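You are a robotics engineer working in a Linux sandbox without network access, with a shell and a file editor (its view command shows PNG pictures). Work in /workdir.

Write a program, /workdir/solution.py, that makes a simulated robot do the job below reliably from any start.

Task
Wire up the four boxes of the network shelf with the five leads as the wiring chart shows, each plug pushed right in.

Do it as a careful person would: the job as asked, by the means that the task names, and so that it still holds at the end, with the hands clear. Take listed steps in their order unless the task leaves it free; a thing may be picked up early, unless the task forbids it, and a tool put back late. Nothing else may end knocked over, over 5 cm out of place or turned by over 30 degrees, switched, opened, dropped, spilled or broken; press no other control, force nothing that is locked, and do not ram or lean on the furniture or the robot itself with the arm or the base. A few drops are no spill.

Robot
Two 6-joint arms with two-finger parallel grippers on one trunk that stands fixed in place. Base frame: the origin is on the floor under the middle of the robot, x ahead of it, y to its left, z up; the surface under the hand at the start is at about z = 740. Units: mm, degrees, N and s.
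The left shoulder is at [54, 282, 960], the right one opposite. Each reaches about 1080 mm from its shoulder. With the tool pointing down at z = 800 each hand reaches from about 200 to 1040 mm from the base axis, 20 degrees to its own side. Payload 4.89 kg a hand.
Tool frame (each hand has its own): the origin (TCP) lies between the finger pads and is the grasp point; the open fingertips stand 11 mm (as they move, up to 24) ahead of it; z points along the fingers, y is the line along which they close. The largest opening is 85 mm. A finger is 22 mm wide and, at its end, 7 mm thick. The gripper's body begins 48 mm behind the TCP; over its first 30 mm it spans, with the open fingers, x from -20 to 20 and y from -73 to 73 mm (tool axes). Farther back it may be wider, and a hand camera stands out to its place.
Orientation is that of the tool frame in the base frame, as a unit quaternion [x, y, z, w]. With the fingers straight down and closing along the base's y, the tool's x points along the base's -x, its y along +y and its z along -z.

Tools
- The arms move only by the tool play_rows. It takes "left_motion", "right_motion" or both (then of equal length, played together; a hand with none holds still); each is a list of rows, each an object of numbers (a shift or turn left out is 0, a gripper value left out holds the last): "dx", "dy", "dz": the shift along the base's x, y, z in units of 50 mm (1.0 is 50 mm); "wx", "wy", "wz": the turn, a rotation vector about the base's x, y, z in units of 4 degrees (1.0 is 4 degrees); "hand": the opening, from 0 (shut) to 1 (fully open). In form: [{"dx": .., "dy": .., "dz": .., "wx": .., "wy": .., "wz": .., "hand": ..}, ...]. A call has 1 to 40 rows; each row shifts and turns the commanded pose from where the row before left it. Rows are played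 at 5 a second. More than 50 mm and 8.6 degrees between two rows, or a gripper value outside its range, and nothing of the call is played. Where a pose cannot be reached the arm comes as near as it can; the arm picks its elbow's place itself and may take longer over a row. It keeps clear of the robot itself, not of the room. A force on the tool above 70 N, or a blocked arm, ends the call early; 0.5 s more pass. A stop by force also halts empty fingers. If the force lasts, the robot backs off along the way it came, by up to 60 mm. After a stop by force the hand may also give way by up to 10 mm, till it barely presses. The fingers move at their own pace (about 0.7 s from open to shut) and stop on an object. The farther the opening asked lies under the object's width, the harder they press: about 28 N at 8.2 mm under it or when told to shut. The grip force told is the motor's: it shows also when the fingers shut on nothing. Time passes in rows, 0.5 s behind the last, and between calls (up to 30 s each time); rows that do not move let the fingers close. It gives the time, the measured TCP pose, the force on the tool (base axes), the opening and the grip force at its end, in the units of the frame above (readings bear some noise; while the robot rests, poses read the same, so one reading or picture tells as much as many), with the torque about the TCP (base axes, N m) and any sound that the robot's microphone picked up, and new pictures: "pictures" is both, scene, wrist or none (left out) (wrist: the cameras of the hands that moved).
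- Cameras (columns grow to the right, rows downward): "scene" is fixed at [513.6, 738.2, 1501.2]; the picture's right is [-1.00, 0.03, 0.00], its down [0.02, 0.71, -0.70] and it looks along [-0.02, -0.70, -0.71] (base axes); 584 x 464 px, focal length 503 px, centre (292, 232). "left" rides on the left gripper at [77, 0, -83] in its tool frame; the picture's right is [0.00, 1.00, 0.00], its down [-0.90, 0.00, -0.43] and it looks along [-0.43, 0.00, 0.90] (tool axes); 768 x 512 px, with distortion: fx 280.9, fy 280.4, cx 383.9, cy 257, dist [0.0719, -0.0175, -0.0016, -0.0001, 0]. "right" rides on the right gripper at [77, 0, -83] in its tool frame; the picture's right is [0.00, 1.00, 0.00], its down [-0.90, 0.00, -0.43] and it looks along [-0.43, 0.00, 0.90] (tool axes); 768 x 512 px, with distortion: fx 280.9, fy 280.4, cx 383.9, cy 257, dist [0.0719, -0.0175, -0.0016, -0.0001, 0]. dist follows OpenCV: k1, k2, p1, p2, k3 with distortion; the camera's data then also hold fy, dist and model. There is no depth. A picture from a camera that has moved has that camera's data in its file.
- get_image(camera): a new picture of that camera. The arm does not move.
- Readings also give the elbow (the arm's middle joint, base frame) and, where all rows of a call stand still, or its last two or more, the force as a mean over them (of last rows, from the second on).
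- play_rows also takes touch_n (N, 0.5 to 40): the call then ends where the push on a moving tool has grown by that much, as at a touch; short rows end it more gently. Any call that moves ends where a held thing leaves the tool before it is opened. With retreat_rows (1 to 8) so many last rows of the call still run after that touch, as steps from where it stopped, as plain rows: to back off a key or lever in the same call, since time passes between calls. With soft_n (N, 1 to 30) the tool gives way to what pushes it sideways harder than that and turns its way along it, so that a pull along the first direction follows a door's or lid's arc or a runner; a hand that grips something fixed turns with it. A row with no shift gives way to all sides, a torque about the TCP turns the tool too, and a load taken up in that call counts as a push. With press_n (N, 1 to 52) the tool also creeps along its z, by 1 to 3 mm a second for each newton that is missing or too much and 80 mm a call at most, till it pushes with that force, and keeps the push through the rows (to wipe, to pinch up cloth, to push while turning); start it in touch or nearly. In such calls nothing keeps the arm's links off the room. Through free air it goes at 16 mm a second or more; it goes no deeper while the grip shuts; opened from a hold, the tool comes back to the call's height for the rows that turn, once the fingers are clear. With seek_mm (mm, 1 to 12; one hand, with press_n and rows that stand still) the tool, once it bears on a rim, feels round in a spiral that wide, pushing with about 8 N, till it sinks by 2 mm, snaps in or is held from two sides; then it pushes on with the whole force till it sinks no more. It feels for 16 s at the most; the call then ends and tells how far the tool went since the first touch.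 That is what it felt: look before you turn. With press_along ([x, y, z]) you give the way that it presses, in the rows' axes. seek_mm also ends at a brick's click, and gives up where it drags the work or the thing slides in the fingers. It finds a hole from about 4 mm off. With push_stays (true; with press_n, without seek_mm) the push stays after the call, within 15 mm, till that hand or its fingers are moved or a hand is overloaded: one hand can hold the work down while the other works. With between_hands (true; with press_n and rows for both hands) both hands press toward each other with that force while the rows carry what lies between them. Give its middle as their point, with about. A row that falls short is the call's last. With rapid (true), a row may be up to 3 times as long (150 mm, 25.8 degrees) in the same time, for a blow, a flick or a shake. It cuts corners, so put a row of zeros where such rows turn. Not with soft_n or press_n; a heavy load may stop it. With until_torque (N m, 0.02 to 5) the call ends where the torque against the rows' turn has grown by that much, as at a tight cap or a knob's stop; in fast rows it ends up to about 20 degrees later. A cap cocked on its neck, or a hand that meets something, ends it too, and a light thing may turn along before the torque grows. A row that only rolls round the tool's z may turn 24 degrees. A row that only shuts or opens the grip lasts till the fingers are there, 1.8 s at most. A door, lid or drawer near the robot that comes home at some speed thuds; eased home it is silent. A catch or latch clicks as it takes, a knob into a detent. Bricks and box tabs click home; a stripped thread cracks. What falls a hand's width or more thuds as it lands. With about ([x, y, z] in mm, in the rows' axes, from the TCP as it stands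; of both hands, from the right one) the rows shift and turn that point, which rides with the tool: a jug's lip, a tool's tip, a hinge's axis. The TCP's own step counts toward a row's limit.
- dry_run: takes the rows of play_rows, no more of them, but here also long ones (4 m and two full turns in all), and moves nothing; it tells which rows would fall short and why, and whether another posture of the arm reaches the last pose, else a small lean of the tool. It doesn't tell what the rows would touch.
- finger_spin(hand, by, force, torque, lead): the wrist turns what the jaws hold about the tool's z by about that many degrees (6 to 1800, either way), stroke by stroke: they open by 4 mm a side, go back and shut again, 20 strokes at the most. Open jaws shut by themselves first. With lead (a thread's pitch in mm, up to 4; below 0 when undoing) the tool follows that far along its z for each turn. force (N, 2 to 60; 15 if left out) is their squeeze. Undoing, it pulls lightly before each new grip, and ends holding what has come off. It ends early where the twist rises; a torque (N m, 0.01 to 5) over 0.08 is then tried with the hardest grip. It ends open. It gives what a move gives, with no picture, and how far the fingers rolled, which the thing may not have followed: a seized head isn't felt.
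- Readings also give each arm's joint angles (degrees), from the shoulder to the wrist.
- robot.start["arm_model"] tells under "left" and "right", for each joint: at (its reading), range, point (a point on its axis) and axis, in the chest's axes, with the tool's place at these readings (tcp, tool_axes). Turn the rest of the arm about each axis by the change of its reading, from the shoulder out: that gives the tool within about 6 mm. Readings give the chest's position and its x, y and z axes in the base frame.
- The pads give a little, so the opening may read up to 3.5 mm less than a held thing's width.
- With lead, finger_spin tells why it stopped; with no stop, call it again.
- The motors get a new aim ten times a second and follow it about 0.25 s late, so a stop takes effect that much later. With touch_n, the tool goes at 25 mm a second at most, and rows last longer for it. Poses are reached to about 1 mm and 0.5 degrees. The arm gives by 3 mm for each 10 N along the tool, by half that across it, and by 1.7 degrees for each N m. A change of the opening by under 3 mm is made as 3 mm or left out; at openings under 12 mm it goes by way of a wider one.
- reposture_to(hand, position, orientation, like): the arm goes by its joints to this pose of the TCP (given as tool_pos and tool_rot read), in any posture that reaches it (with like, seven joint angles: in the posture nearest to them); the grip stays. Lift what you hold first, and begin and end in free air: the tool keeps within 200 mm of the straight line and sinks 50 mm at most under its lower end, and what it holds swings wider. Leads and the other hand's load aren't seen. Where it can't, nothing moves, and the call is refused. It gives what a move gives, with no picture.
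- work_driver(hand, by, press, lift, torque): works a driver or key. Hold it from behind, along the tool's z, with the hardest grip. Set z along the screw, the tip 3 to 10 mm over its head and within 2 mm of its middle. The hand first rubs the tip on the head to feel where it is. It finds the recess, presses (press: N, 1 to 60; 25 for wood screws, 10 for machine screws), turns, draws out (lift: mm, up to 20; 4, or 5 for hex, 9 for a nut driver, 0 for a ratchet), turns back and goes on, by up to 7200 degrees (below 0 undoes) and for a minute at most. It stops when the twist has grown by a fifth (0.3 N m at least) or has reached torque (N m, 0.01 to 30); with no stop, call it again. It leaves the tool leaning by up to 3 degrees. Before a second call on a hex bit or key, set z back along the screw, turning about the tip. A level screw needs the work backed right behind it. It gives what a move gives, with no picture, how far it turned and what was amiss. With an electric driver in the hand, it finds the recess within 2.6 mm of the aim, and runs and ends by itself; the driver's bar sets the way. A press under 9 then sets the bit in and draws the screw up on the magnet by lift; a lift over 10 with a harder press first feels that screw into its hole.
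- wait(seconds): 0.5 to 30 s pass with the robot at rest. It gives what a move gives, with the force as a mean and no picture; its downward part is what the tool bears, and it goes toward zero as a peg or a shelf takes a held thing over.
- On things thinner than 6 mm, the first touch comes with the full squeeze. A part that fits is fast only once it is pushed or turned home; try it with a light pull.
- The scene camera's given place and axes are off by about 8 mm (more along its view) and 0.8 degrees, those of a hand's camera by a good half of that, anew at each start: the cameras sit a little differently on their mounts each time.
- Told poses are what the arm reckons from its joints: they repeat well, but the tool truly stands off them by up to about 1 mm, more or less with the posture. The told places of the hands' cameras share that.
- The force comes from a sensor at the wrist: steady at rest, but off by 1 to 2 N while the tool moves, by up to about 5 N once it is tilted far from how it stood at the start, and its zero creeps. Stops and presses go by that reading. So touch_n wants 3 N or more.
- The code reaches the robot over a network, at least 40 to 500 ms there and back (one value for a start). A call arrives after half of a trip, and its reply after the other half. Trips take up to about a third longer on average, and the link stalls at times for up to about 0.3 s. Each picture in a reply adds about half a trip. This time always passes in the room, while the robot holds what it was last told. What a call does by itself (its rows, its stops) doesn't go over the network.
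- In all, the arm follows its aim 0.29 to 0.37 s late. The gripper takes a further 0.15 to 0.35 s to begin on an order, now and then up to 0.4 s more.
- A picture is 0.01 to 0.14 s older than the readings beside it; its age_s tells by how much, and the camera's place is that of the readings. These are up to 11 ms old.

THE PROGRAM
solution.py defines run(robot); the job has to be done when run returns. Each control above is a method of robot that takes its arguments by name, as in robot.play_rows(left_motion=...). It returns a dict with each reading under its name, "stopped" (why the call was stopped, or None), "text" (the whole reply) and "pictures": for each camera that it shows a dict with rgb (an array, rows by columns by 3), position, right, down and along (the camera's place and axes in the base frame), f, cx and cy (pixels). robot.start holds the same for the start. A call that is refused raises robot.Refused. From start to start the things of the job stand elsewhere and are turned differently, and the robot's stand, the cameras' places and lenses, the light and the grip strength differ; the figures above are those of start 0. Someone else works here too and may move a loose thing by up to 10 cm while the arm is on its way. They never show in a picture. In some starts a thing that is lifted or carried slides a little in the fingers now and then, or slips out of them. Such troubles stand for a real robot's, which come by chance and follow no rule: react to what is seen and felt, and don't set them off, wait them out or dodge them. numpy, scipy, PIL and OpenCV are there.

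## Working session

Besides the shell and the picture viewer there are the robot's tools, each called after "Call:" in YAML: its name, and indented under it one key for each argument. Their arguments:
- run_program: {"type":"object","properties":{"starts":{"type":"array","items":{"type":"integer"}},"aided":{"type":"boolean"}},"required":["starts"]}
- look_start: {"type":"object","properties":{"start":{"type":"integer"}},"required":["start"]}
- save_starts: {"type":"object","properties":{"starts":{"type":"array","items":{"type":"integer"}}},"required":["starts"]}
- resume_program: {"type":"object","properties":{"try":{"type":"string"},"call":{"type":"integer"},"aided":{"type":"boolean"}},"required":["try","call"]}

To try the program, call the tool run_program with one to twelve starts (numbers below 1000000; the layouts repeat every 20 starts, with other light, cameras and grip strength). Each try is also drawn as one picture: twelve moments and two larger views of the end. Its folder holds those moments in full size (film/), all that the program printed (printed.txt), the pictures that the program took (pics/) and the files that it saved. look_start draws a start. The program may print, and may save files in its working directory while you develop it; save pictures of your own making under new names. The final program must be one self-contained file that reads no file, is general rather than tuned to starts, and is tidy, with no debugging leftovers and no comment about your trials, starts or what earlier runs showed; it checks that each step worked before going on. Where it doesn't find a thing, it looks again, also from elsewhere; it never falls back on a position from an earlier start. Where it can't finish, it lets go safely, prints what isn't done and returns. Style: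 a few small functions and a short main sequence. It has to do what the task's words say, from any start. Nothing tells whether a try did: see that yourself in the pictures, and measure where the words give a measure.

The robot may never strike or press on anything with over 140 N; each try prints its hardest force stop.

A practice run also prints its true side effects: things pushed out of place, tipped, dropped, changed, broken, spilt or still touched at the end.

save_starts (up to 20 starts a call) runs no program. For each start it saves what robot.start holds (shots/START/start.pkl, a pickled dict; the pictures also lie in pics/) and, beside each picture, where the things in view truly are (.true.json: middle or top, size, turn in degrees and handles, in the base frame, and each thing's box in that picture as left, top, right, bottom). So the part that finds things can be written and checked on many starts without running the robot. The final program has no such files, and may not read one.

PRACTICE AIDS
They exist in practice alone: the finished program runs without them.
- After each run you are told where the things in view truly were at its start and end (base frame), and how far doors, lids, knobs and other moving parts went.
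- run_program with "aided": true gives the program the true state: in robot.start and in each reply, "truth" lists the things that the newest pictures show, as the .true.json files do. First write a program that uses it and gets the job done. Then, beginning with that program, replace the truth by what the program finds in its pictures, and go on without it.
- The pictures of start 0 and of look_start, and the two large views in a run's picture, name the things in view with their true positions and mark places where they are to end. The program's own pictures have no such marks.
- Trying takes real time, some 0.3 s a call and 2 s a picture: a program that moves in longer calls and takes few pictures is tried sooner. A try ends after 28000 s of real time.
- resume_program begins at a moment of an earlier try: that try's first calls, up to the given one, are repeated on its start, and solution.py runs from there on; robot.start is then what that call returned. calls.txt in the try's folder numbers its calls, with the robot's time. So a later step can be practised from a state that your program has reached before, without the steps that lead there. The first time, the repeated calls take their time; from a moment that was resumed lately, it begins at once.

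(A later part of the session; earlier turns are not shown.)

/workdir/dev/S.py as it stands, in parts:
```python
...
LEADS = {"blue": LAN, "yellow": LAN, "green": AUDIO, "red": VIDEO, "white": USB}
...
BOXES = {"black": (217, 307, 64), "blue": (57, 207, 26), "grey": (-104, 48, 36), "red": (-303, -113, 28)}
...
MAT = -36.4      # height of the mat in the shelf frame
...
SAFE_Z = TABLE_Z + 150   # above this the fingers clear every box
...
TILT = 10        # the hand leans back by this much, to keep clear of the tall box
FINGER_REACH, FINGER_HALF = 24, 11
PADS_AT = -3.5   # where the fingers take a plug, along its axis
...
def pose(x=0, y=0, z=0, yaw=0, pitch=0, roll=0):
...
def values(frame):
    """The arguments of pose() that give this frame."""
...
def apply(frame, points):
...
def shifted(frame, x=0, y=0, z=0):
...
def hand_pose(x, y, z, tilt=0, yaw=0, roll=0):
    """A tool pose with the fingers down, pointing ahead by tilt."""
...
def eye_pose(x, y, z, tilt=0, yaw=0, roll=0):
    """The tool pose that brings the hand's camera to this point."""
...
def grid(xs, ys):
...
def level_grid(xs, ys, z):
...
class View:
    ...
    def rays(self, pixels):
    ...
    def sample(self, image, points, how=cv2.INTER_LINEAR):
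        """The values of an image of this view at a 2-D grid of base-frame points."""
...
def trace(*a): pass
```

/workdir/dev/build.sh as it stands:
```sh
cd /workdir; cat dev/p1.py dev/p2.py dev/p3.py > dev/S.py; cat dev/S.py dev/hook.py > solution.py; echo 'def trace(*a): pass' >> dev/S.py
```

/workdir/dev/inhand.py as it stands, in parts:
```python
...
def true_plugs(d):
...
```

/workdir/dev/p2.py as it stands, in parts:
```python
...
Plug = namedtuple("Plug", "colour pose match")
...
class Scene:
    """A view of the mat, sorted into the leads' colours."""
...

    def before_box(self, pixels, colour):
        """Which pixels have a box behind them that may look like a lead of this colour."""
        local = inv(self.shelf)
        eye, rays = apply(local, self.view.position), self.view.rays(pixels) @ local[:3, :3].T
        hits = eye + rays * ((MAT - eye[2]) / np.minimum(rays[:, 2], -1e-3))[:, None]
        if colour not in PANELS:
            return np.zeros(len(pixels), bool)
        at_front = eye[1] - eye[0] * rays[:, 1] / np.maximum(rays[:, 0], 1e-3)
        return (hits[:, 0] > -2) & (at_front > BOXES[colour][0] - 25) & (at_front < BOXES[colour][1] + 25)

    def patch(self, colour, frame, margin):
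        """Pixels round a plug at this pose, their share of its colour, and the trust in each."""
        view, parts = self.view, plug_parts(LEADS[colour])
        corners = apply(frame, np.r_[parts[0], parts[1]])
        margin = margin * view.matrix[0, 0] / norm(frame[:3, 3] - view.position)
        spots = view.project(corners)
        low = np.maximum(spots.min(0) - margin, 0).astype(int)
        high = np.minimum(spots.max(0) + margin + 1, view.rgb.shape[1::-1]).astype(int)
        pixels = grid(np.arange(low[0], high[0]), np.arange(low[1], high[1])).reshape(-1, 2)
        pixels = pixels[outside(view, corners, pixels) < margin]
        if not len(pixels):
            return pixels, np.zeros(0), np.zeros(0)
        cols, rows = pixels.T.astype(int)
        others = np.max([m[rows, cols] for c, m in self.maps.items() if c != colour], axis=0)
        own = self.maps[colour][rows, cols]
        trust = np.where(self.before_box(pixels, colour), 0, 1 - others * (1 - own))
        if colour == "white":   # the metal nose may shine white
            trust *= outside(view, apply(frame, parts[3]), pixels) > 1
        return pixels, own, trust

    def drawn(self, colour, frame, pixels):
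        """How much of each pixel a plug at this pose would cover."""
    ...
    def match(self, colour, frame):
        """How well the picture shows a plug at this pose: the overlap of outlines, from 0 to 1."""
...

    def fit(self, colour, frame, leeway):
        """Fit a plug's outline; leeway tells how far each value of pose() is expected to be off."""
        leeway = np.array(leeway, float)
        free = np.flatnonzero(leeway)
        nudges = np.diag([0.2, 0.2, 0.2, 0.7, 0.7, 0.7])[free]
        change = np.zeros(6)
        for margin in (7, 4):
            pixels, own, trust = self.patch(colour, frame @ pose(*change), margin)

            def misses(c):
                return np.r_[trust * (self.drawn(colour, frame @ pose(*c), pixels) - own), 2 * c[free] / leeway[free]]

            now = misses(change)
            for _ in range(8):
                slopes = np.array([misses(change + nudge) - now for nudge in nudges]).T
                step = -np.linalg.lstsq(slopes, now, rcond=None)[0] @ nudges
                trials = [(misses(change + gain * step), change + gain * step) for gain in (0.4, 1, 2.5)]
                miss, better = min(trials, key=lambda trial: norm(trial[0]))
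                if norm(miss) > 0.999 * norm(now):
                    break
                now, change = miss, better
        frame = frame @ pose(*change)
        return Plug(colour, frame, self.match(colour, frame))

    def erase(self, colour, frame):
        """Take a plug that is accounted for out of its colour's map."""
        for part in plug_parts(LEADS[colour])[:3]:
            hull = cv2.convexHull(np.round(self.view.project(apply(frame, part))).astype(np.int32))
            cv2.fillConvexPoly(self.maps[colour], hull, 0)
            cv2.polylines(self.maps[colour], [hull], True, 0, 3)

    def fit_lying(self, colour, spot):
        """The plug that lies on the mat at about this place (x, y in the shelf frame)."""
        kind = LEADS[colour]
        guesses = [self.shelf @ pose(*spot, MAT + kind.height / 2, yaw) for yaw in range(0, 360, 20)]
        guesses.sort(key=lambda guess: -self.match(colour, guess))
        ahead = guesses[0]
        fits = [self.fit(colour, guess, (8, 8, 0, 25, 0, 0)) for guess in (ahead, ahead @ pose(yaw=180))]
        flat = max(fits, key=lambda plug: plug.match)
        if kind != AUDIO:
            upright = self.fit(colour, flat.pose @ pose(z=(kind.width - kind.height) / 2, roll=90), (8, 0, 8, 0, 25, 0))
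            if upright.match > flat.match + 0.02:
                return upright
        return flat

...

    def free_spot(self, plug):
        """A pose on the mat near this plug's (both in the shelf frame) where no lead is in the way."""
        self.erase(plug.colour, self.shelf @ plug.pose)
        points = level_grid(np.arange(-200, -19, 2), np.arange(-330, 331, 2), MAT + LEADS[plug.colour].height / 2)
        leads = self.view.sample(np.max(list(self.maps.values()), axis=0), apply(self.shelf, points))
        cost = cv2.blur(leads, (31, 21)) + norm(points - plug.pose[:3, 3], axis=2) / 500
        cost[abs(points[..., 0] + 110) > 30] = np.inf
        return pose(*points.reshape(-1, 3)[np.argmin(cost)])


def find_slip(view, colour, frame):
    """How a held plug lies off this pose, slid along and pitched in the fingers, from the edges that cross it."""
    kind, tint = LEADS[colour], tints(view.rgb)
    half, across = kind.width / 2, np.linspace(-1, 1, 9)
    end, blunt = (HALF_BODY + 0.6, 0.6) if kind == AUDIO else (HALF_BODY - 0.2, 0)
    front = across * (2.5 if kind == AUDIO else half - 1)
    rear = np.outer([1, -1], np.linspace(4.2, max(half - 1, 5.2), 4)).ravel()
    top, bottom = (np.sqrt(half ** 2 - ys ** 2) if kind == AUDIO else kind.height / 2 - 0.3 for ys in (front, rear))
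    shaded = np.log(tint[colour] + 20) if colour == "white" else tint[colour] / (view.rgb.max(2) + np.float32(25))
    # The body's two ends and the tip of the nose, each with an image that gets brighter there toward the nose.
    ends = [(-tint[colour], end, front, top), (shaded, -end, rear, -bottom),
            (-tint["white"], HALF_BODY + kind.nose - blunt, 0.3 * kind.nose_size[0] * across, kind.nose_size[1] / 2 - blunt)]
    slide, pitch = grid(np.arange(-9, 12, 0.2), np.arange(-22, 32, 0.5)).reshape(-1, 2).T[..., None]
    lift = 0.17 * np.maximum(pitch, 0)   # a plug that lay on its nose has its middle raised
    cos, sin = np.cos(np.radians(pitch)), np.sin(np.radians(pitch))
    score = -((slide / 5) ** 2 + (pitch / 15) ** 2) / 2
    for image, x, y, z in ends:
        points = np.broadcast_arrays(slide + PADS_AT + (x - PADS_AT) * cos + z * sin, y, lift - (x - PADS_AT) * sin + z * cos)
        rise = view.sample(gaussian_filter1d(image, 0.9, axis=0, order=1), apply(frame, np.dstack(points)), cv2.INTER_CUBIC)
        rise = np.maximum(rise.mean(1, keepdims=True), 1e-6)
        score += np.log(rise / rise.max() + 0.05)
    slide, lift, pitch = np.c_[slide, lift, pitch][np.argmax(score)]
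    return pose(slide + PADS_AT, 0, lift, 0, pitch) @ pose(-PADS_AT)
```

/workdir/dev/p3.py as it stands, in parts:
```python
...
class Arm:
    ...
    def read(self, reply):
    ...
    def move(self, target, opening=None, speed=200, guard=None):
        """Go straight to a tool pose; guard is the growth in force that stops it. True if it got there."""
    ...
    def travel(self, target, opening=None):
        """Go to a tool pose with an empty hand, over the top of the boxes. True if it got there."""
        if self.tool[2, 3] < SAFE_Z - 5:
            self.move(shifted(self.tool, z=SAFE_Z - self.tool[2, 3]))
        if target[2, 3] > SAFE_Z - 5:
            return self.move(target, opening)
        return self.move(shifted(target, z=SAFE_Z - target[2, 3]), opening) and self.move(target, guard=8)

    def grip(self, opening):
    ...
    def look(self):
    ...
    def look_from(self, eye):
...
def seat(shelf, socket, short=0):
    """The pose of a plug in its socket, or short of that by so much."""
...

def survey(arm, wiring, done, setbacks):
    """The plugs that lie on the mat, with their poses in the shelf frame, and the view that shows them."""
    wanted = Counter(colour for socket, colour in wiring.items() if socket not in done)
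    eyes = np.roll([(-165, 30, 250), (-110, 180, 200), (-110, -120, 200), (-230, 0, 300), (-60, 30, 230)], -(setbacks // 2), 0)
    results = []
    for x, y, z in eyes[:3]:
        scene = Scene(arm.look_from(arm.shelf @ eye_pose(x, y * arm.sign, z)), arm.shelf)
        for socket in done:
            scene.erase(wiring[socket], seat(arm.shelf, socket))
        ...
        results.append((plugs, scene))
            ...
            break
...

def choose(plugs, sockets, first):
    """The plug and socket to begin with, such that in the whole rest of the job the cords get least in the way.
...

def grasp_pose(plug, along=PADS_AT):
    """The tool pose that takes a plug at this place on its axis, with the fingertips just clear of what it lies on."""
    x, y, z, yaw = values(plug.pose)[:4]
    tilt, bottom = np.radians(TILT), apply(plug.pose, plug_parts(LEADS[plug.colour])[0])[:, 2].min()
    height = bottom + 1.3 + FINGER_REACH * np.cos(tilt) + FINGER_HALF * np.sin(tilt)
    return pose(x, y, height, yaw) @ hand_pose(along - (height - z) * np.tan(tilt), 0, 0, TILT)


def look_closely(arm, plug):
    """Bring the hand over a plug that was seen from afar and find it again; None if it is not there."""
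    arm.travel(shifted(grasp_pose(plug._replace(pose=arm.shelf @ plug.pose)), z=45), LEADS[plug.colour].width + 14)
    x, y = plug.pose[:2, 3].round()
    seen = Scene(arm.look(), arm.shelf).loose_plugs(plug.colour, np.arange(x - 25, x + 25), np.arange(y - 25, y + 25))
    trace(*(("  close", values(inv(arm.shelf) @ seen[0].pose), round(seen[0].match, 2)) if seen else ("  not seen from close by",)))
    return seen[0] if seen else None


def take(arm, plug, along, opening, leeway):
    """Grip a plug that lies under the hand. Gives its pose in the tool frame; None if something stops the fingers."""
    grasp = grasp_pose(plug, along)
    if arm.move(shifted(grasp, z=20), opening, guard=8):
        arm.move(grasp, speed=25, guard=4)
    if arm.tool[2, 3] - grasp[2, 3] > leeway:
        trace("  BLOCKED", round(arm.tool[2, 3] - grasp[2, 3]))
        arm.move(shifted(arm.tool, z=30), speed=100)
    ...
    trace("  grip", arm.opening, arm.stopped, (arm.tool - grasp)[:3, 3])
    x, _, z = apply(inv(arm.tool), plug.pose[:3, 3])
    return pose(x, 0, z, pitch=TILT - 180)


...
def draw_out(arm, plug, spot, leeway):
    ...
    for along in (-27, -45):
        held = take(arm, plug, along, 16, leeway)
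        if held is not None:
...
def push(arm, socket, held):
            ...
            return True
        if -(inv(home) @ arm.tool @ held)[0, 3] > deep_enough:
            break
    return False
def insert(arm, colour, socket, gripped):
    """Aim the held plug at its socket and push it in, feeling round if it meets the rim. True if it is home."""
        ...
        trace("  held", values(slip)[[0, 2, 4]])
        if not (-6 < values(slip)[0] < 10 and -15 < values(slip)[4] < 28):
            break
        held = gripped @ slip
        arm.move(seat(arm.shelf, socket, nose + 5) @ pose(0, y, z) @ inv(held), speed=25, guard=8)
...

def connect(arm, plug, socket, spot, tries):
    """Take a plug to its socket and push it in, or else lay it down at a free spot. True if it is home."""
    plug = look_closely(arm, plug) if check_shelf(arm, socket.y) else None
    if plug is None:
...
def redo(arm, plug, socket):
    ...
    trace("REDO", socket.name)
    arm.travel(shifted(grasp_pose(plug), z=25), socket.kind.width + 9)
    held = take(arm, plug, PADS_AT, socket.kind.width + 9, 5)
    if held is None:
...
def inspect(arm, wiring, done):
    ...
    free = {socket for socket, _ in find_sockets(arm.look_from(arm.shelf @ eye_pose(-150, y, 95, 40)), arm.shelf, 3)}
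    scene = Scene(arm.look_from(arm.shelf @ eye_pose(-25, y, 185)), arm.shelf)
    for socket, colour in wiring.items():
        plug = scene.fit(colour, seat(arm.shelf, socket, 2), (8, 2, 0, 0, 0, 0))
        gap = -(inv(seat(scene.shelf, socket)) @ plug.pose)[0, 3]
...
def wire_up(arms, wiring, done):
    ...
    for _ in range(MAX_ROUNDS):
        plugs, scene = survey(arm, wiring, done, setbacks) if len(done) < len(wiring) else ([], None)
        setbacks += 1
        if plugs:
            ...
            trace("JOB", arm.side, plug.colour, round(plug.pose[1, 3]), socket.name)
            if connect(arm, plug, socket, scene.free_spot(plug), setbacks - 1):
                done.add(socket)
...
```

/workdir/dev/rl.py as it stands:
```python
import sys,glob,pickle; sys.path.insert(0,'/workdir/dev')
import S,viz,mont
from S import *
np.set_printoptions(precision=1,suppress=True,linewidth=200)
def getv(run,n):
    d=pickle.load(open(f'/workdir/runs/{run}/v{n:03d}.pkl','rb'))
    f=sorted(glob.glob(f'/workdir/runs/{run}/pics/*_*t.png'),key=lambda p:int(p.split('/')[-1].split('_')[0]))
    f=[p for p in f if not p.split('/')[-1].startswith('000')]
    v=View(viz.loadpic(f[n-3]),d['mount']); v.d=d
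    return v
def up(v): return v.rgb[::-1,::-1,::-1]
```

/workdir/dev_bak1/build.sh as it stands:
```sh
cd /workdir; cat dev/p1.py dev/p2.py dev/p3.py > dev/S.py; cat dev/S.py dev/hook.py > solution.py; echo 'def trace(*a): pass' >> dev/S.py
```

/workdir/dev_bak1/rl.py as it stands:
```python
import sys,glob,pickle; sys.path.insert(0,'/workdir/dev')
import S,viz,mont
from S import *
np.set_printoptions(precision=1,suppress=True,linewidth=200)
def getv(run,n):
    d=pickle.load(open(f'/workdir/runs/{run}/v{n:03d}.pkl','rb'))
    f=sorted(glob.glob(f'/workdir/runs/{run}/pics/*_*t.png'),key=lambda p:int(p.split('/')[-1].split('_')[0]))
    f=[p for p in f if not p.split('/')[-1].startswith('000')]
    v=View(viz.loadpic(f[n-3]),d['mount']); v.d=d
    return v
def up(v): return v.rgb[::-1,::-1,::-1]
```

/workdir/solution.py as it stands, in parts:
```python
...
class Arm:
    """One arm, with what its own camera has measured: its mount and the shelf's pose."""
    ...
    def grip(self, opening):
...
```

```bash
cd /workdir; python dev/short.py 012_start3 012_start5 012_start6| cut -c1-330;  python dev/short.py 012_start[012] | grep -v 'DROP' | cut -c1-250; grep -h seated runs/012_start[36]/log.txt | cut -d']' -f2 | tr '\n' ';'
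```

```text
== 012_start3
c150 p38 r green 39: at(-63,38 y-3 r0 0.93) grip10.8 DROP 0.94 lift FAILED 0.0 None
c168 p41 r green 48: at(-49,48 y4 r0 0.92) grip10.8 DROP 0.59 carry FAILED 0.0 None AGAIN
c189 p45 r green -124: at(-46,-116 y-61 r0 0.84) grip10.8 held [5.7 1.1 10.5] a6 b7 c8 held [5.7 1.1 10] a6 b8 c8 held [5.9 1.1 10.5] a5 b8 c8 held [0 0 0] a1 b2 c5 held [5.9 1.1 10.5] a5 b8 c8 held [7 0.3 3] a6 b8 c9 held [5.9 1.1 10] a6 b8 c8 held [5.7 1.1 10] a6 b8 c8 held [7.6 0.2 2] a6 b8 c9 FAILED 10.4 None PUT(-80,-136 r0
c281 p58 r green -135: at(-84,-132 y-58 r0 0.90) grip10.8 DROP 0.67 lift FAILED 0.0 None
c299 p61 r green -127: at(-85,-124 y-60 r0 0.91) grip10.8 held [0.1 1.6 14.5] a-3 b1 c5 FAILED 10.8 stopped in row 4 (righ PUT(-84,-132 r0) SNAG AGAIN
c328 p66 r green -227: at(4,-203 y0 r0 0.71) BLOCKED 61 BLOCKED 62 grip10.4 PUT(-80,-318 r0)
c352 p69 r green -312: at(-97,-310 y-15 r0 0.88) grip10.8 held [-1.3 0.7 -11] a-4 b-1 c5 notrack held [-1.4 0.5 -9] a4 b5 c! ok
c431 p82 l blue 180: at(-66,179 y-1 r0 0.91) grip15.3 DROP 0.59 carry FAILED 0.0 None
== 012_start5
c23 p12 l green -36: at(-62,-35 y0 r0 0.91) grip10.7 DROP 0.82 carry FAILED 0.0 None
c42 p15 l green -14: at(-62,-14 y12 r0 0.92) grip10.7 DROP 0.28 carry FAILED 0.0 None AGAIN AGAIN AGAIN
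c65 p20 l green -13: at(-60,-13 y12 r0 0.92) grip10.7 held [-1.6 0.2 -2.5] a-13 held [-0.2 0.2 -2.5] a-13 held [-0.6 0.2 -2.5] a-5 b-1 c! ok
c156 p40 r red -244: at(-63,-242 y-5 r0 0.94) grip20.0 DROP 0.22 carry FAILED 0.0 None
c175 p43 r red -196: at(-46,-194 y9 r0 0.91) BLOCKED 6 BLOCKED 7 grip0.0 z3.3 AGAIN
c198 p47 r red -202: at(-47,-192 y12 r0 0.93) grip19.7 z7.3 DROP 0.69 carry FAILED 0.0 None AGAIN
c218 p51 r red -121: at(-20,-118 y86 r0 0.67) BLOCKED 30 BLOCKED 39 BLOCKED 26 BLOCKED 25
c236 p54 r red -121: at(-20,-118 y87 r0 0.67) BLOCKED 30 BLOCKED 38 BLOCKED 26 BLOCKED 25
c254 p57 r red -121: at(-20,-118 y90 r0 0.67) BLOCKED 31 BLOCKED 40 BLOCKED 30 BLOCKED 35
c272 p60 r red -93: at(-43,-68 y-156 r0 0.72) BLOCKED 22 BLOCKED 39 BLOCKED 61 BLOCKED 83 AGAIN AGAIN AGAIN
c293 p65 r red -90: notrack notrack SHELF LOST CALIBRATION AGAIN CALIBRATION AGAIN CALIBRATION AGAIN CALIBRATION AGAIN
== 012_start6
c39 p19 r red -316: at(-64,-316 y0 r0 0.94) grip20.0 DROP 0.59 carry FAILED 0.0 None
c81 p26 r green -36: at(-63,-35 y0 r0 0.93) grip10.8 DROP 0.75 carry FAILED 0.0 None
c100 p29 r green -14: at(-62,-14 y12 r0 0.93) grip10.8 DROP 0.44 carry FAILED 0.0 None AGAIN AGAIN
c169 p42 r red -244: at(-64,-242 y-4 r0 0.95) grip20.0 DROP 0.98 carry FAILED 0.0 None
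== 012_start0
== 012_start1
== 012_start2
c231 p52 l yellow 155: at(-52,153 y-16 r0 0.89) BLOCKED 12 BLOCKED 12 BLOCKED 11 grip2.7 z2.1 PUT(-80,144 r0)
c260 p55 l yellow 144: at(-78,145 y-1 r0 0.89) grip15.1 z3 held [-0.8 0.2 1.5] a-3 b! ok
   seated DRIVE BOX LAN -1.0 0.89 ;   seated NETWORK SWITCH 3 0.2 0.94 ;   seated NETWORK SWITCH 1 0.1 0.92 ;   seated MINI PC LAN -0.3 0.82 ;   seated MINI PC AUDIO -0.8 0.91 ;   seated MINI PC VIDEO -0.2 0.94 ;   seated MINI PC USB -0.1 0.87 ;   seated DESK SWITCH AUDIO -0.1 0.91 ;   seated DESK SWITCH VIDEO B 0.0 0.95 ;   seated DESK SWITCH USB B -0.4 0.92 ;   seated NETWORK SWITCH 3 0.5 0.92 ;   seated DRIVE BOX LAN -0.6 0.88 ;   seated NETWORK SWITCH 1 0.3 0.83 ;   seated MINI PC LAN -0.5 0.87 ;   seated MINI PC AUDIO -1.5 0.9 ;   seated MINI PC VIDEO -0.2 0.91 ;   seated MINI PC USB 0.0 0.86 ;   seated DESK SWITCH AUDIO 0.0 0.93 ;   seated DESK SWITCH VIDEO B 0.2 0.95 ;   seated DESK SWITCH USB B -0.3 0.92 ;
```

```bash
cd /workdir; python tmp/m.py 4 0.48 012_start3:47c,48c,49c,65 012_start5:51,53c,62,63,65,66,67,70; sed -n '/^\[272 /,$p' runs/012_start5/log.txt | cut -c1-200 | grep -v survey
```

```text
[272 495s p60] JOB right red -93 MINI PC VIDEO
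[275 502s p61]   track [0.11, 0.04, 0.0, 0.03] 9
[279 509s p62]   close [ -43.8  -68.7  -30.9 -156.2    0.     0. ] 0.72
[280 515s p62]   BLOCKED 22
[282 518s p62]   BLOCKED 39
[284 520s p62]   BLOCKED 61
[286 523s p62]   BLOCKED 83
[289 526s p63]   AGAIN
[291 530s p64]   AGAIN
[293 535s p65]   AGAIN
[293 535s p65] JOB right red -90 MINI PC VIDEO
[295 540s p66]   track [0.0, 0.0, 0.0, 0.0] 0
[297 541s p67]   track [0.0, 0.0, 0.0, 0.0] 0
[297 541s p67] SHELF LOST
[303 545s p70] CALIBRATION AGAIN
[309 550s p73] CALIBRATION AGAIN
[315 555s p76] CALIBRATION AGAIN
[321 560s p79] CALIBRATION AGAIN
```

View /workdir/tmp/a.png

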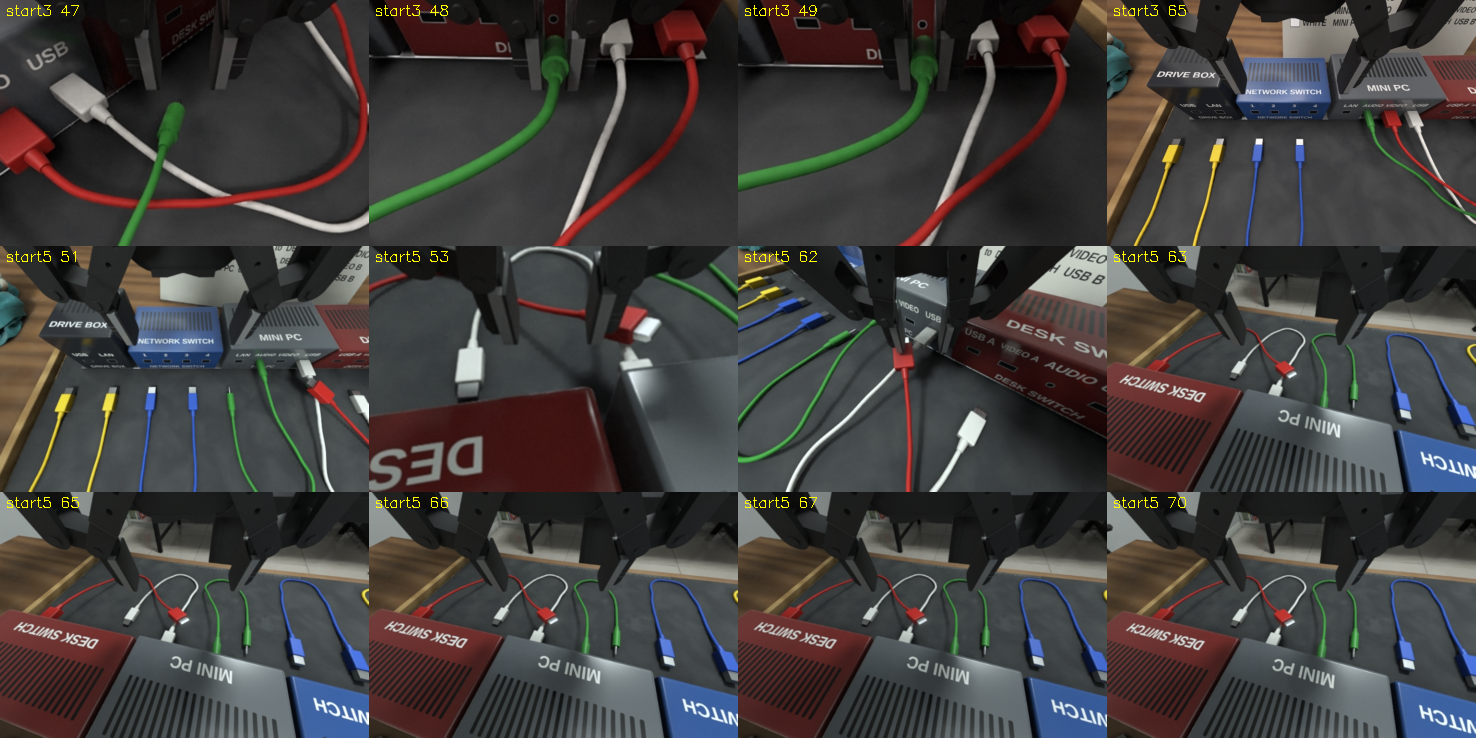

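```bash
cd /workdir; python - <<'EOF'
s=open('dev/p2.py').read()
def cut(a,b):
    global s
    i=s.index(a); j=s.index(b,i); t=s[i:j]; s=s[:i]+s[j:]; return t
cut('    def fit(self','    def erase(')
cut('    def fit_lying(','    def free_spot(')
s=s.replace('    def free_spot(','''    def thickness(self, colour, points):
        """How much thicker than a cord this colour shows at a grid of shelf-frame points, 1 mm apart."""
        own, every = (cv2.GaussianBlur(self.view.sample(m, apply(self.shelf, points)), (0, 0), 4)
                      for m in (self.maps[colour], np.max(list(self.maps.values()), axis=0)))
        return cv2.GaussianBlur(own + 0.6 * (every - own), (0, 0), 2) * (own > 0.35)

    def free_spot(''')
s=s.replace('def find_slip(','''def match_plug(scenes, colour, frame):
    return Plug(colour, frame, np.mean([scene.match(colour, frame) for scene in scenes]))


def fit_plug(scenes, colour, frame, leeway):
    """Fit a plug's outline to the scenes; leeway tells how far each value of pose() is expected to be off."""
    leeway = np.array(leeway, float)
    free = np.flatnonzero(leeway)
    nudges = np.diag([0.2, 0.2, 0.2, 0.7, 0.7, 0.7])[free]
    change = np.zeros(6)
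    for margin in (7, 4):
        patches = [(scene, *scene.patch(colour, frame @ pose(*change), margin)) for scene in scenes]

        def misses(c):
            return np.concatenate([trust * (scene.drawn(colour, frame @ pose(*c), pixels) - own)
                                   for scene, pixels, own, trust in patches] + [2 * c[free] / leeway[free]])

        now = misses(change)
        for _ in range(8):
            slopes = np.array([misses(change + nudge) - now for nudge in nudges]).T
            step = -np.linalg.lstsq(slopes, now, rcond=None)[0] @ nudges
            trials = [(misses(change + gain * step), change + gain * step) for gain in (0.4, 1, 2.5)]
            miss, better = min(trials, key=lambda trial: norm(trial[0]))
            if norm(miss) > 0.999 * norm(now):
                break
            now, change = miss, better
    return match_plug(scenes, colour, frame @ pose(*change))


def fit_near(scenes, colour, spot):
    """The plug at about this point of the shelf frame; with a single scene it is taken to lie flat."""
    pitches, rolls, leeway = ([0], [0], (8, 8, 0, 25, 0, 0)) if len(scenes) == 1 else ((-25, 0, 25, 50), (-55, 0, 55), (8, 8, 8, 25, 25, 25))
    guesses = [match_plug(scenes, colour, scenes[0].shelf @ pose(*spot, *turn)) for turn in product(range(0, 360, 20), pitches, rolls)]
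    best = max(guesses, key=lambda plug: plug.match).pose
    return max((fit_plug(scenes, colour, guess, leeway) for guess in (best, best @ pose(yaw=180))), key=lambda plug: plug.match)


def loose_plugs(scenes, colour, xs=np.arange(-300, -8), ys=np.arange(-440, 440)):
    """The plugs of a colour within these bounds of the shelf frame, the clearest first.

    With two scenes they are also found where they rest on other leads.
    """
    zs = MAT + LEADS[colour].height / 2 + np.arange(0, 50 if len(scenes) > 1 else 1, 4)
    levels = np.mean([[scene.thickness(colour, level_grid(xs, ys, z)) for z in zs] for scene in scenes], axis=0)
    thick, found = levels.max(0), []
    spots = np.argwhere((thick == cv2.dilate(thick, np.ones((21, 21)))) & (thick > 0.5))
    for row, col in sorted(spots, key=lambda spot: -thick[tuple(spot)])[:5]:
        plug = fit_near(scenes, colour, (xs[col], ys[row], zs[np.argmax(levels[:, row, col])]))
        if plug.match > 0.6 and all(norm((plug.pose - other.pose)[:3, 3]) > 10 for other in found):
            found.append(plug)
    return sorted(found, key=lambda plug: -plug.match)


def find_slip(''')
open('dev/p2.py','w').write(s)

s=open('dev/p3.py').read()
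def sub(a,b,new):
    global s
    i=s.index(a); j=s.index(b,i); s=s[:i]+new+s[j:]
sub('def survey(','def choose(','''def look_at_mat(arm, eye, seated):
    """A scene from this tool pose, without the plugs that are seated (their colours, by socket)."""
    arm.travel(eye)
    scene = Scene(arm.look(), arm.shelf)
    for socket, colour in seated.items():
        scene.erase(colour, seat(arm.shelf, socket))
    return scene


def survey(arm, wiring, seated, setbacks):
    """The loose plugs, with their poses in the shelf frame, and the scene that shows them."""
    wanted = Counter(wiring.values()) - Counter(seated.values())
    eyes = [(-165, 30, 250), (-60, 30, 230), (-230, 0, 300), (-110, 180, 200), (-110, -120, 200)]
    results = []
    for x, y, z in np.roll(eyes, -(setbacks // 2), 0)[:3]:
        scene = look_at_mat(arm, arm.shelf @ eye_pose(x, y * arm.sign, z), seated)
        plugs = [plug._replace(pose=inv(arm.shelf) @ plug.pose)
                 for colour, count in wanted.items() for plug in loose_plugs([scene], colour)[:count]]
        trace("survey", *[f"{p.colour} {values(p.pose)[[0, 1, 3, 5]].round()} {p.match:.2f};" for p in plugs])
        results.append((plugs, scene))
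        if len(plugs) == sum(wanted.values()):
            break
        trace("  AGAIN")
    return max(results, key=lambda result: sum(plug.match for plug in result[0]))


''')
sub('def grasp_pose(','def take(','''def grasp_pose(plug, along=PADS_AT):
    """The tool pose that takes a plug at this place on its axis, with the fingertips just clear of what it lies on."""
    x, y, z, yaw, pitch, _ = values(plug.pose @ pose(along - PADS_AT))
    tilt = np.radians(TILT)
    above = 1.3 + FINGER_REACH * np.cos(tilt) + FINGER_HALF * np.sin(tilt) - LEADS[plug.colour].height / 2
    return (pose(x, y, z, np.clip(yaw, -85, 85), np.clip(0.6 * pitch, -15, 25))
            @ hand_pose(PADS_AT - above * np.tan(tilt), 0, above, TILT))


def look_closely(arm, plug, seated, disturbed):
    """Find a plug again that was seen from afar, from two sides if it may no longer lie flat; None if it is not there."""
    x, y = plug.pose[:2, 3].round()
    if disturbed:
        eyes, reach = [arm.shelf @ eye_pose(x - back, y + aside, 175, TILT) for back, aside in ((120, 50), (20, -50))], 45
    else:
        eyes, reach = [shifted(grasp_pose(plug._replace(pose=arm.shelf @ plug.pose)), z=45)], 25
        arm.travel(eyes[0], LEADS[plug.colour].width + 14)
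    scenes = [look_at_mat(arm, eye, seated) for eye in eyes]
    seen = loose_plugs(scenes, plug.colour, np.arange(x - reach, x + reach), np.arange(y - reach, y + reach))
    trace(*(("  close", values(inv(arm.shelf) @ seen[0].pose), round(seen[0].match, 2)) if seen else ("  not seen from close by",)))
    return seen[0] if seen else None


''')
open('dev/p3.py','w').write(s)
EOF
sh dev/build.sh; cat > tmp/f1.py <<'EOF'
import sys,time; sys.path.insert(0,'/workdir/dev')
from inhand import *
# two-view fit from the survey view and the close view of disturbed plugs
for run,a,b,c in (('012_start3',45,47,'green'),('012_start5',51,53,'red'),('012_start5',43,45,'red'),('012_start3',58,60,'green'),('011_start2',63,65,'white'),('011_start5',97,99,'white'),('011_start5',83,85,'white'),('011_start0',40,42,'red'),('011_start4',69,71,'yellow'),('011_start0',106,108,'yellow')):
    vs=[getv(run,n) for n in (a,b)]; sh=vs[1].d['shelf']
    P=[p for p in true_plugs(vs[1].d) if p[0]==c]; P=min(P,key=lambda p:norm((p[1]-vs[1].d['tool'][:3,3])[:2]))
    T=apply(inv(sh),P[1]); x,y=T[:2].round()+[5,-5]
    t=time.time(); f=loose_plugs([Scene(v,sh) for v in vs],c,np.arange(x-45,x+45),np.arange(y-45,y+45))
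    print(run,b,c,vs[0].d['side'][0],vs[1].d['side'][0],T,P[2:4],[(values(inv(sh)@p.pose),round(p.match,2)) for p in f[:2]],round(time.time()-t,1))
EOF
python tmp/f1.py
```

```text
012_start3 47 green r r [ -54.  -109.8  -15.2] (-59.0, -20) [(array([ -55.8, -108. ,  -13.1,  -57.8,   18.2,   42.3]), np.float64(0.94))] 1.0
012_start5 53 red r r [-54.8 -85.2   2.4] (45.0, 15) [] 6.1
012_start5 45 red r r [ -46.3 -195.5  -32.6] (9.0, 0) [(array([ -47.2, -194.8,  -29.7,    7.2,    1.3,   -9.9]), np.float64(0.92))] 1.9
012_start3 60 green r r [ -84.7 -132.5  -28.2] (-53.0, -18) [(array([ -86.4, -131.3,  -26.7,  -55.3,   16.3,   46.4]), np.float64(0.94))] 1.8
011_start2 65 white r r [ -63.  -218.5  -25.5] (-43.0, -25) [(array([ -59.3, -221. ,  -28.4,  -42.1,   30.5,    7.8]), np.float64(0.75))] 2.5
011_start5 99 white r r [ -41.6 -130.7  -28.4] (-8.0, -19) [(array([ -41.7, -128.6,  -26.9,   -8.6,   22.7,    1.8]), np.float64(0.88))] 1.2
011_start5 85 white r r [ -36.5 -123.8  -33.4] (17.0, 0) [(array([ -34.9, -122.8,  -31.1,    8.1,    9.9,   21.2]), np.float64(0.81)), (array([-14.6, -82.4,   2. , -14.1,  21.3,  56. ]), np.float64(0.73))] 2.2
011_start0 42 red r r [ -48.  -232.8  -28.2] (33.0, -15) [(array([ -47.7, -232.7,  -27. ,   33.3,   16.8,    3.9]), np.float64(0.93)), (array([ -12.5, -281.2,   -2.1,   -3.2,    4.5,   -8.5]), np.float64(0.65))] 5.2
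011_start4 71 yellow r l [-63.9 322.8 -29.2] (24.0, 0) [(array([-62.6, 325.7, -32.1,  53.5,   6.6,   2.2]), np.float64(0.83))] 2.3
011_start0 108 yellow r l [-20.9 181.2 -22.3] (254.0, -19) [(array([-20. , 182.8, -24.3,  52.8,  23.4, -50.5]), np.float64(0.91))] 1.9
```

```bash
cd /workdir; python - <<'EOF'
s=open('dev/p2.py').read()
def sub(a,b,new):
    global s
    i=s.index(a); j=s.index(b,i); s=s[:i]+new+s[j:]
sub('\n    def before_box(','    def patch(','''        self.unsure = {colour: np.zeros(view.rgb.shape[:2], bool) for colour in LEADS}
        rows, cols = view.rgb.shape[:2]
        eye = apply(inv(shelf), view.position)
        x, y, z = (view.rays(grid(np.arange(cols), np.arange(rows))) @ shelf[:3, :3]).T.reshape(3, rows, cols)
        on_boxes = eye[0] + x * (MAT - eye[2]) / np.minimum(z, -1e-3) > -2
        along = eye[1] - eye[0] * y / np.maximum(x, 1e-3)
        # Two boxes have a lead's colour, and all bear white letters.
        for colour, (low, high) in (("red", BOXES["red"][:2]), ("blue", BOXES["blue"][:2]), ("white", (-400, 400))):
            self.unsure[colour] = on_boxes & (along > low - 25) & (along < high + 25)
            self.maps[colour][self.unsure[colour]] *= 0.4

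''')
s=s.replace("np.where(self.before_box(pixels, colour), 0,","np.where(self.unsure[colour][rows, cols], 0,")
open('dev/p2.py','w').write(s)

s=open('dev/p3.py').read()
s=s.replace("np.arange(x - reach, x + reach), np","np.arange(x - reach, min(x + reach, -8)), np")
s=s.replace('''    if arm.move(shifted(grasp, z=20), opening, guard=8):
        arm.move(grasp, speed=25, guard=4)
''','''    if arm.travel(shifted(grasp, z=20), opening):
        arm.move(grasp, speed=25, guard=4)
''')
s=s.replace('''        if self.tool[2, 3] < SAFE_Z - 5:
            self.move(shifted(self.tool, z=SAFE_Z - self.tool[2, 3]))
        if target[2, 3] > SAFE_Z - 5:
''','''        if self.tool[2, 3] < SAFE_Z - 5:
            if norm(target[:2, 3] - self.tool[:2, 3]) < 10:
                return self.move(target, opening, guard=8)
            self.move(shifted(self.tool, z=SAFE_Z - self.tool[2, 3]))
        if target[2, 3] > SAFE_Z - 5:
''')
s=s.replace('''    x, _, z = apply(inv(arm.tool), plug.pose[:3, 3])
    return pose(x, 0, z, pitch=TILT - 180)
''','''    (ahead, _, _, x), _, (down, _, _, z), _ = inv(arm.tool) @ plug.pose
    return pose(x, 0, z, pitch=-np.degrees(np.arctan2(down, ahead)))
''')
s=s.replace('''        if -(inv(home) @ arm.tool @ held)[0, 3] > deep_enough:
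''','''        if not -4 < -(inv(home) @ arm.tool @ held)[0, 3] < deep_enough:
''')
s=s.replace('''        if not (-6 < values(slip)[0] < 10 and -15 < values(slip)[4] < 28):
            break
''','''        ahead, _, _, _, pitch, _ = values(hand_pose(0, 0, 0, TILT) @ gripped @ slip)
        if not (0 < ahead < 18 and -15 < pitch < 28):
            break
''')
s=s.replace('def connect(arm, plug, socket, spot, tries):','def connect(arm, plug, socket, seated, spot, tries):').replace("look_closely(arm, plug) if","look_closely(arm, plug, seated, tries > 0) if")
s=s.replace('''    arm.travel(shifted(grasp_pose(plug), z=25), socket.kind.width + 9)
    held = take(''','''    held = take(''')
s=s.replace("scene.fit(colour, seat(arm.shelf, socket, 2)","fit_plug([scene], colour, seat(arm.shelf, socket, 2)")
s=s.replace("    scene = Scene(arm.look_from(arm.shelf @ eye_pose(-25, y, 185)), arm.shelf)\n","    scene = look_at_mat(arm, arm.shelf @ eye_pose(-25, y, 185), {})\n")
s=s.replace('''        plugs, scene = survey(arm, wiring, done, setbacks) if len(done) < len(wiring) else ([], None)
''','''        seated = {socket: wiring[socket] for socket in done}
        plugs, scene = survey(arm, wiring, seated, setbacks) if seated != wiring else ([], None)
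''').replace("connect(arm, plug, socket, scene.free_spot","connect(arm, plug, socket, seated, scene.free_spot")
s=s.replace('''def look_at_mat(arm, eye, seated):
    """A scene from this tool pose, without the plugs that are seated (their colours, by socket)."""
    arm.travel(eye)
''','''def look_at_mat(arm, eye, seated, opening=85):
    """A scene from this tool pose, without the plugs that are seated (their colours, by socket)."""
    arm.travel(eye, opening)
''')
sub('    if disturbed:','    seen = loose_plugs','''    if disturbed:
        scenes = [look_at_mat(arm, arm.shelf @ eye_pose(x - back, y + aside, 175, TILT), seated) for back, aside in ((120, 50), (20, -50))]
    else:
        over = shifted(grasp_pose(plug._replace(pose=arm.shelf @ plug.pose)), z=45)
        scenes = [look_at_mat(arm, over, seated, LEADS[plug.colour].width + 14)]
    reach = 45 if disturbed else 25
''')
open('dev/p3.py','w').write(s)
EOF
sh dev/build.sh; python tmp/f1.py; python - <<'EOF'
import sys; sys.path.insert(0,'/workdir/dev')
from rl import *
for pitch in (0,20,-10):
    p=Plug('red',pose(600,100,750,30,pitch),1); g=grasp_pose(p)
    (ahead, _, _, x), _, (down, _, _, z), _ = inv(g) @ p.pose
    h=pose(x, 0, z, pitch=-np.degrees(np.arctan2(down, ahead)))
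    print(abs(h-inv(g)@p.pose).max(), values(hand_pose(0,0,0,TILT)@h))
EOF
```

```text
012_start3 47 green r r [ -54.  -109.8  -15.2] (-59.0, -20) [(array([ -55.8, -108. ,  -13.1,  -57.8,   18.2,   42.3]), np.float64(0.94))] 1.1
012_start5 53 red r r [-54.8 -85.2   2.4] (45.0, 15) [] 4.7
012_start5 45 red r r [ -46.3 -195.5  -32.6] (9.0, 0) [(array([ -47.2, -194.8,  -29.7,    7.2,    1.3,   -9.9]), np.float64(0.92))] 1.1
012_start3 60 green r r [ -84.7 -132.5  -28.2] (-53.0, -18) [(array([ -86.4, -131.3,  -26.7,  -55.3,   16.3,   46.4]), np.float64(0.94))] 2.2
011_start2 65 white r r [ -63.  -218.5  -25.5] (-43.0, -25) [(array([ -59.3, -221. ,  -28.4,  -42.1,   30.5,    7.8]), np.float64(0.75))] 3.0
011_start5 99 white r r [ -41.6 -130.7  -28.4] (-8.0, -19) [(array([ -41.7, -128.6,  -26.9,   -8.6,   22.7,    1.8]), np.float64(0.88))] 1.4
011_start5 85 white r r [ -36.5 -123.8  -33.4] (17.0, 0) [(array([ -34.9, -122.8,  -31.1,    8.1,    9.9,   21.2]), np.float64(0.81))] 1.3
011_start0 42 red r r [ -48.  -232.8  -28.2] (33.0, -15) [(array([ -47.7, -232.7,  -27. ,   33.3,   16.8,    3.9]), np.float64(0.93)), (array([ -15.1, -278.2,   -1.9,    3.1,    3.8,  -70.1]), np.float64(0.67))] 5.3
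011_start4 71 yellow r l [-63.9 322.8 -29.2] (24.0, 0) [(array([-62.6, 325.7, -32.1,  53.5,   6.6,   2.2]), np.float64(0.83))] 2.6
011_start0 108 yellow r l [-20.9 181.2 -22.3] (254.0, -19) [(array([-20. , 182.8, -24.3,  52.8,  23.4, -50.5]), np.float64(0.91))] 2.1
5.684341886080802e-14 [  7.3   0.  -21.3   0.    0.    0. ]
2.220446049250313e-16 [  7.3   0.  -21.3   0.    8.    0. ]
4.440892098500626e-16 [  7.3   0.  -21.3   0.   -4.    0. ]
```

```bash
cd /workdir; cat > dev/drop.py <<'EOF'
_move = Arm.move
_RNG = {}
def _drop_move(self, target, opening=None, speed=200, guard=None):
    if "r" not in _RNG:
        _RNG["r"] = np.random.default_rng(int(self.robot.start["pictures"]["scene"]["rgb"].sum()) + 1)
        _RNG["n"] = 0
    rng = _RNG["r"]
    import sys
    if self.squeeze > 10 and sys._getframe(1).f_code.co_name == "<genexpr>" and _RNG["n"] < 5:
        far = norm((target - self.tool)[:3, 3])
        lift = abs(target[2, 3] - self.tool[2, 3]) > 30 and far < 60
        if rng.random() < (0.03 if lift else min(far / 330, 0.6)):
            _RNG["n"] += 1
            f = rng.uniform(0.15, 1)
            d = values(inv(self.tool) @ target)
            part = self.tool @ pose(*(d * f))
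            _move(self, part, opening, speed, guard)
            trace("  DROP", round(f, 2), "lift" if lift else "carry")
            self.grip(self.opening + 5)
            self.grip(0)
            return False
    return _move(self, target, opening, speed, guard)
Arm.move = _drop_move
EOF
sh dev/build.sh; cat dev/drop.py >> solution.py; python -c "import solution"; rm log.txt
```

```text
(no output)
```

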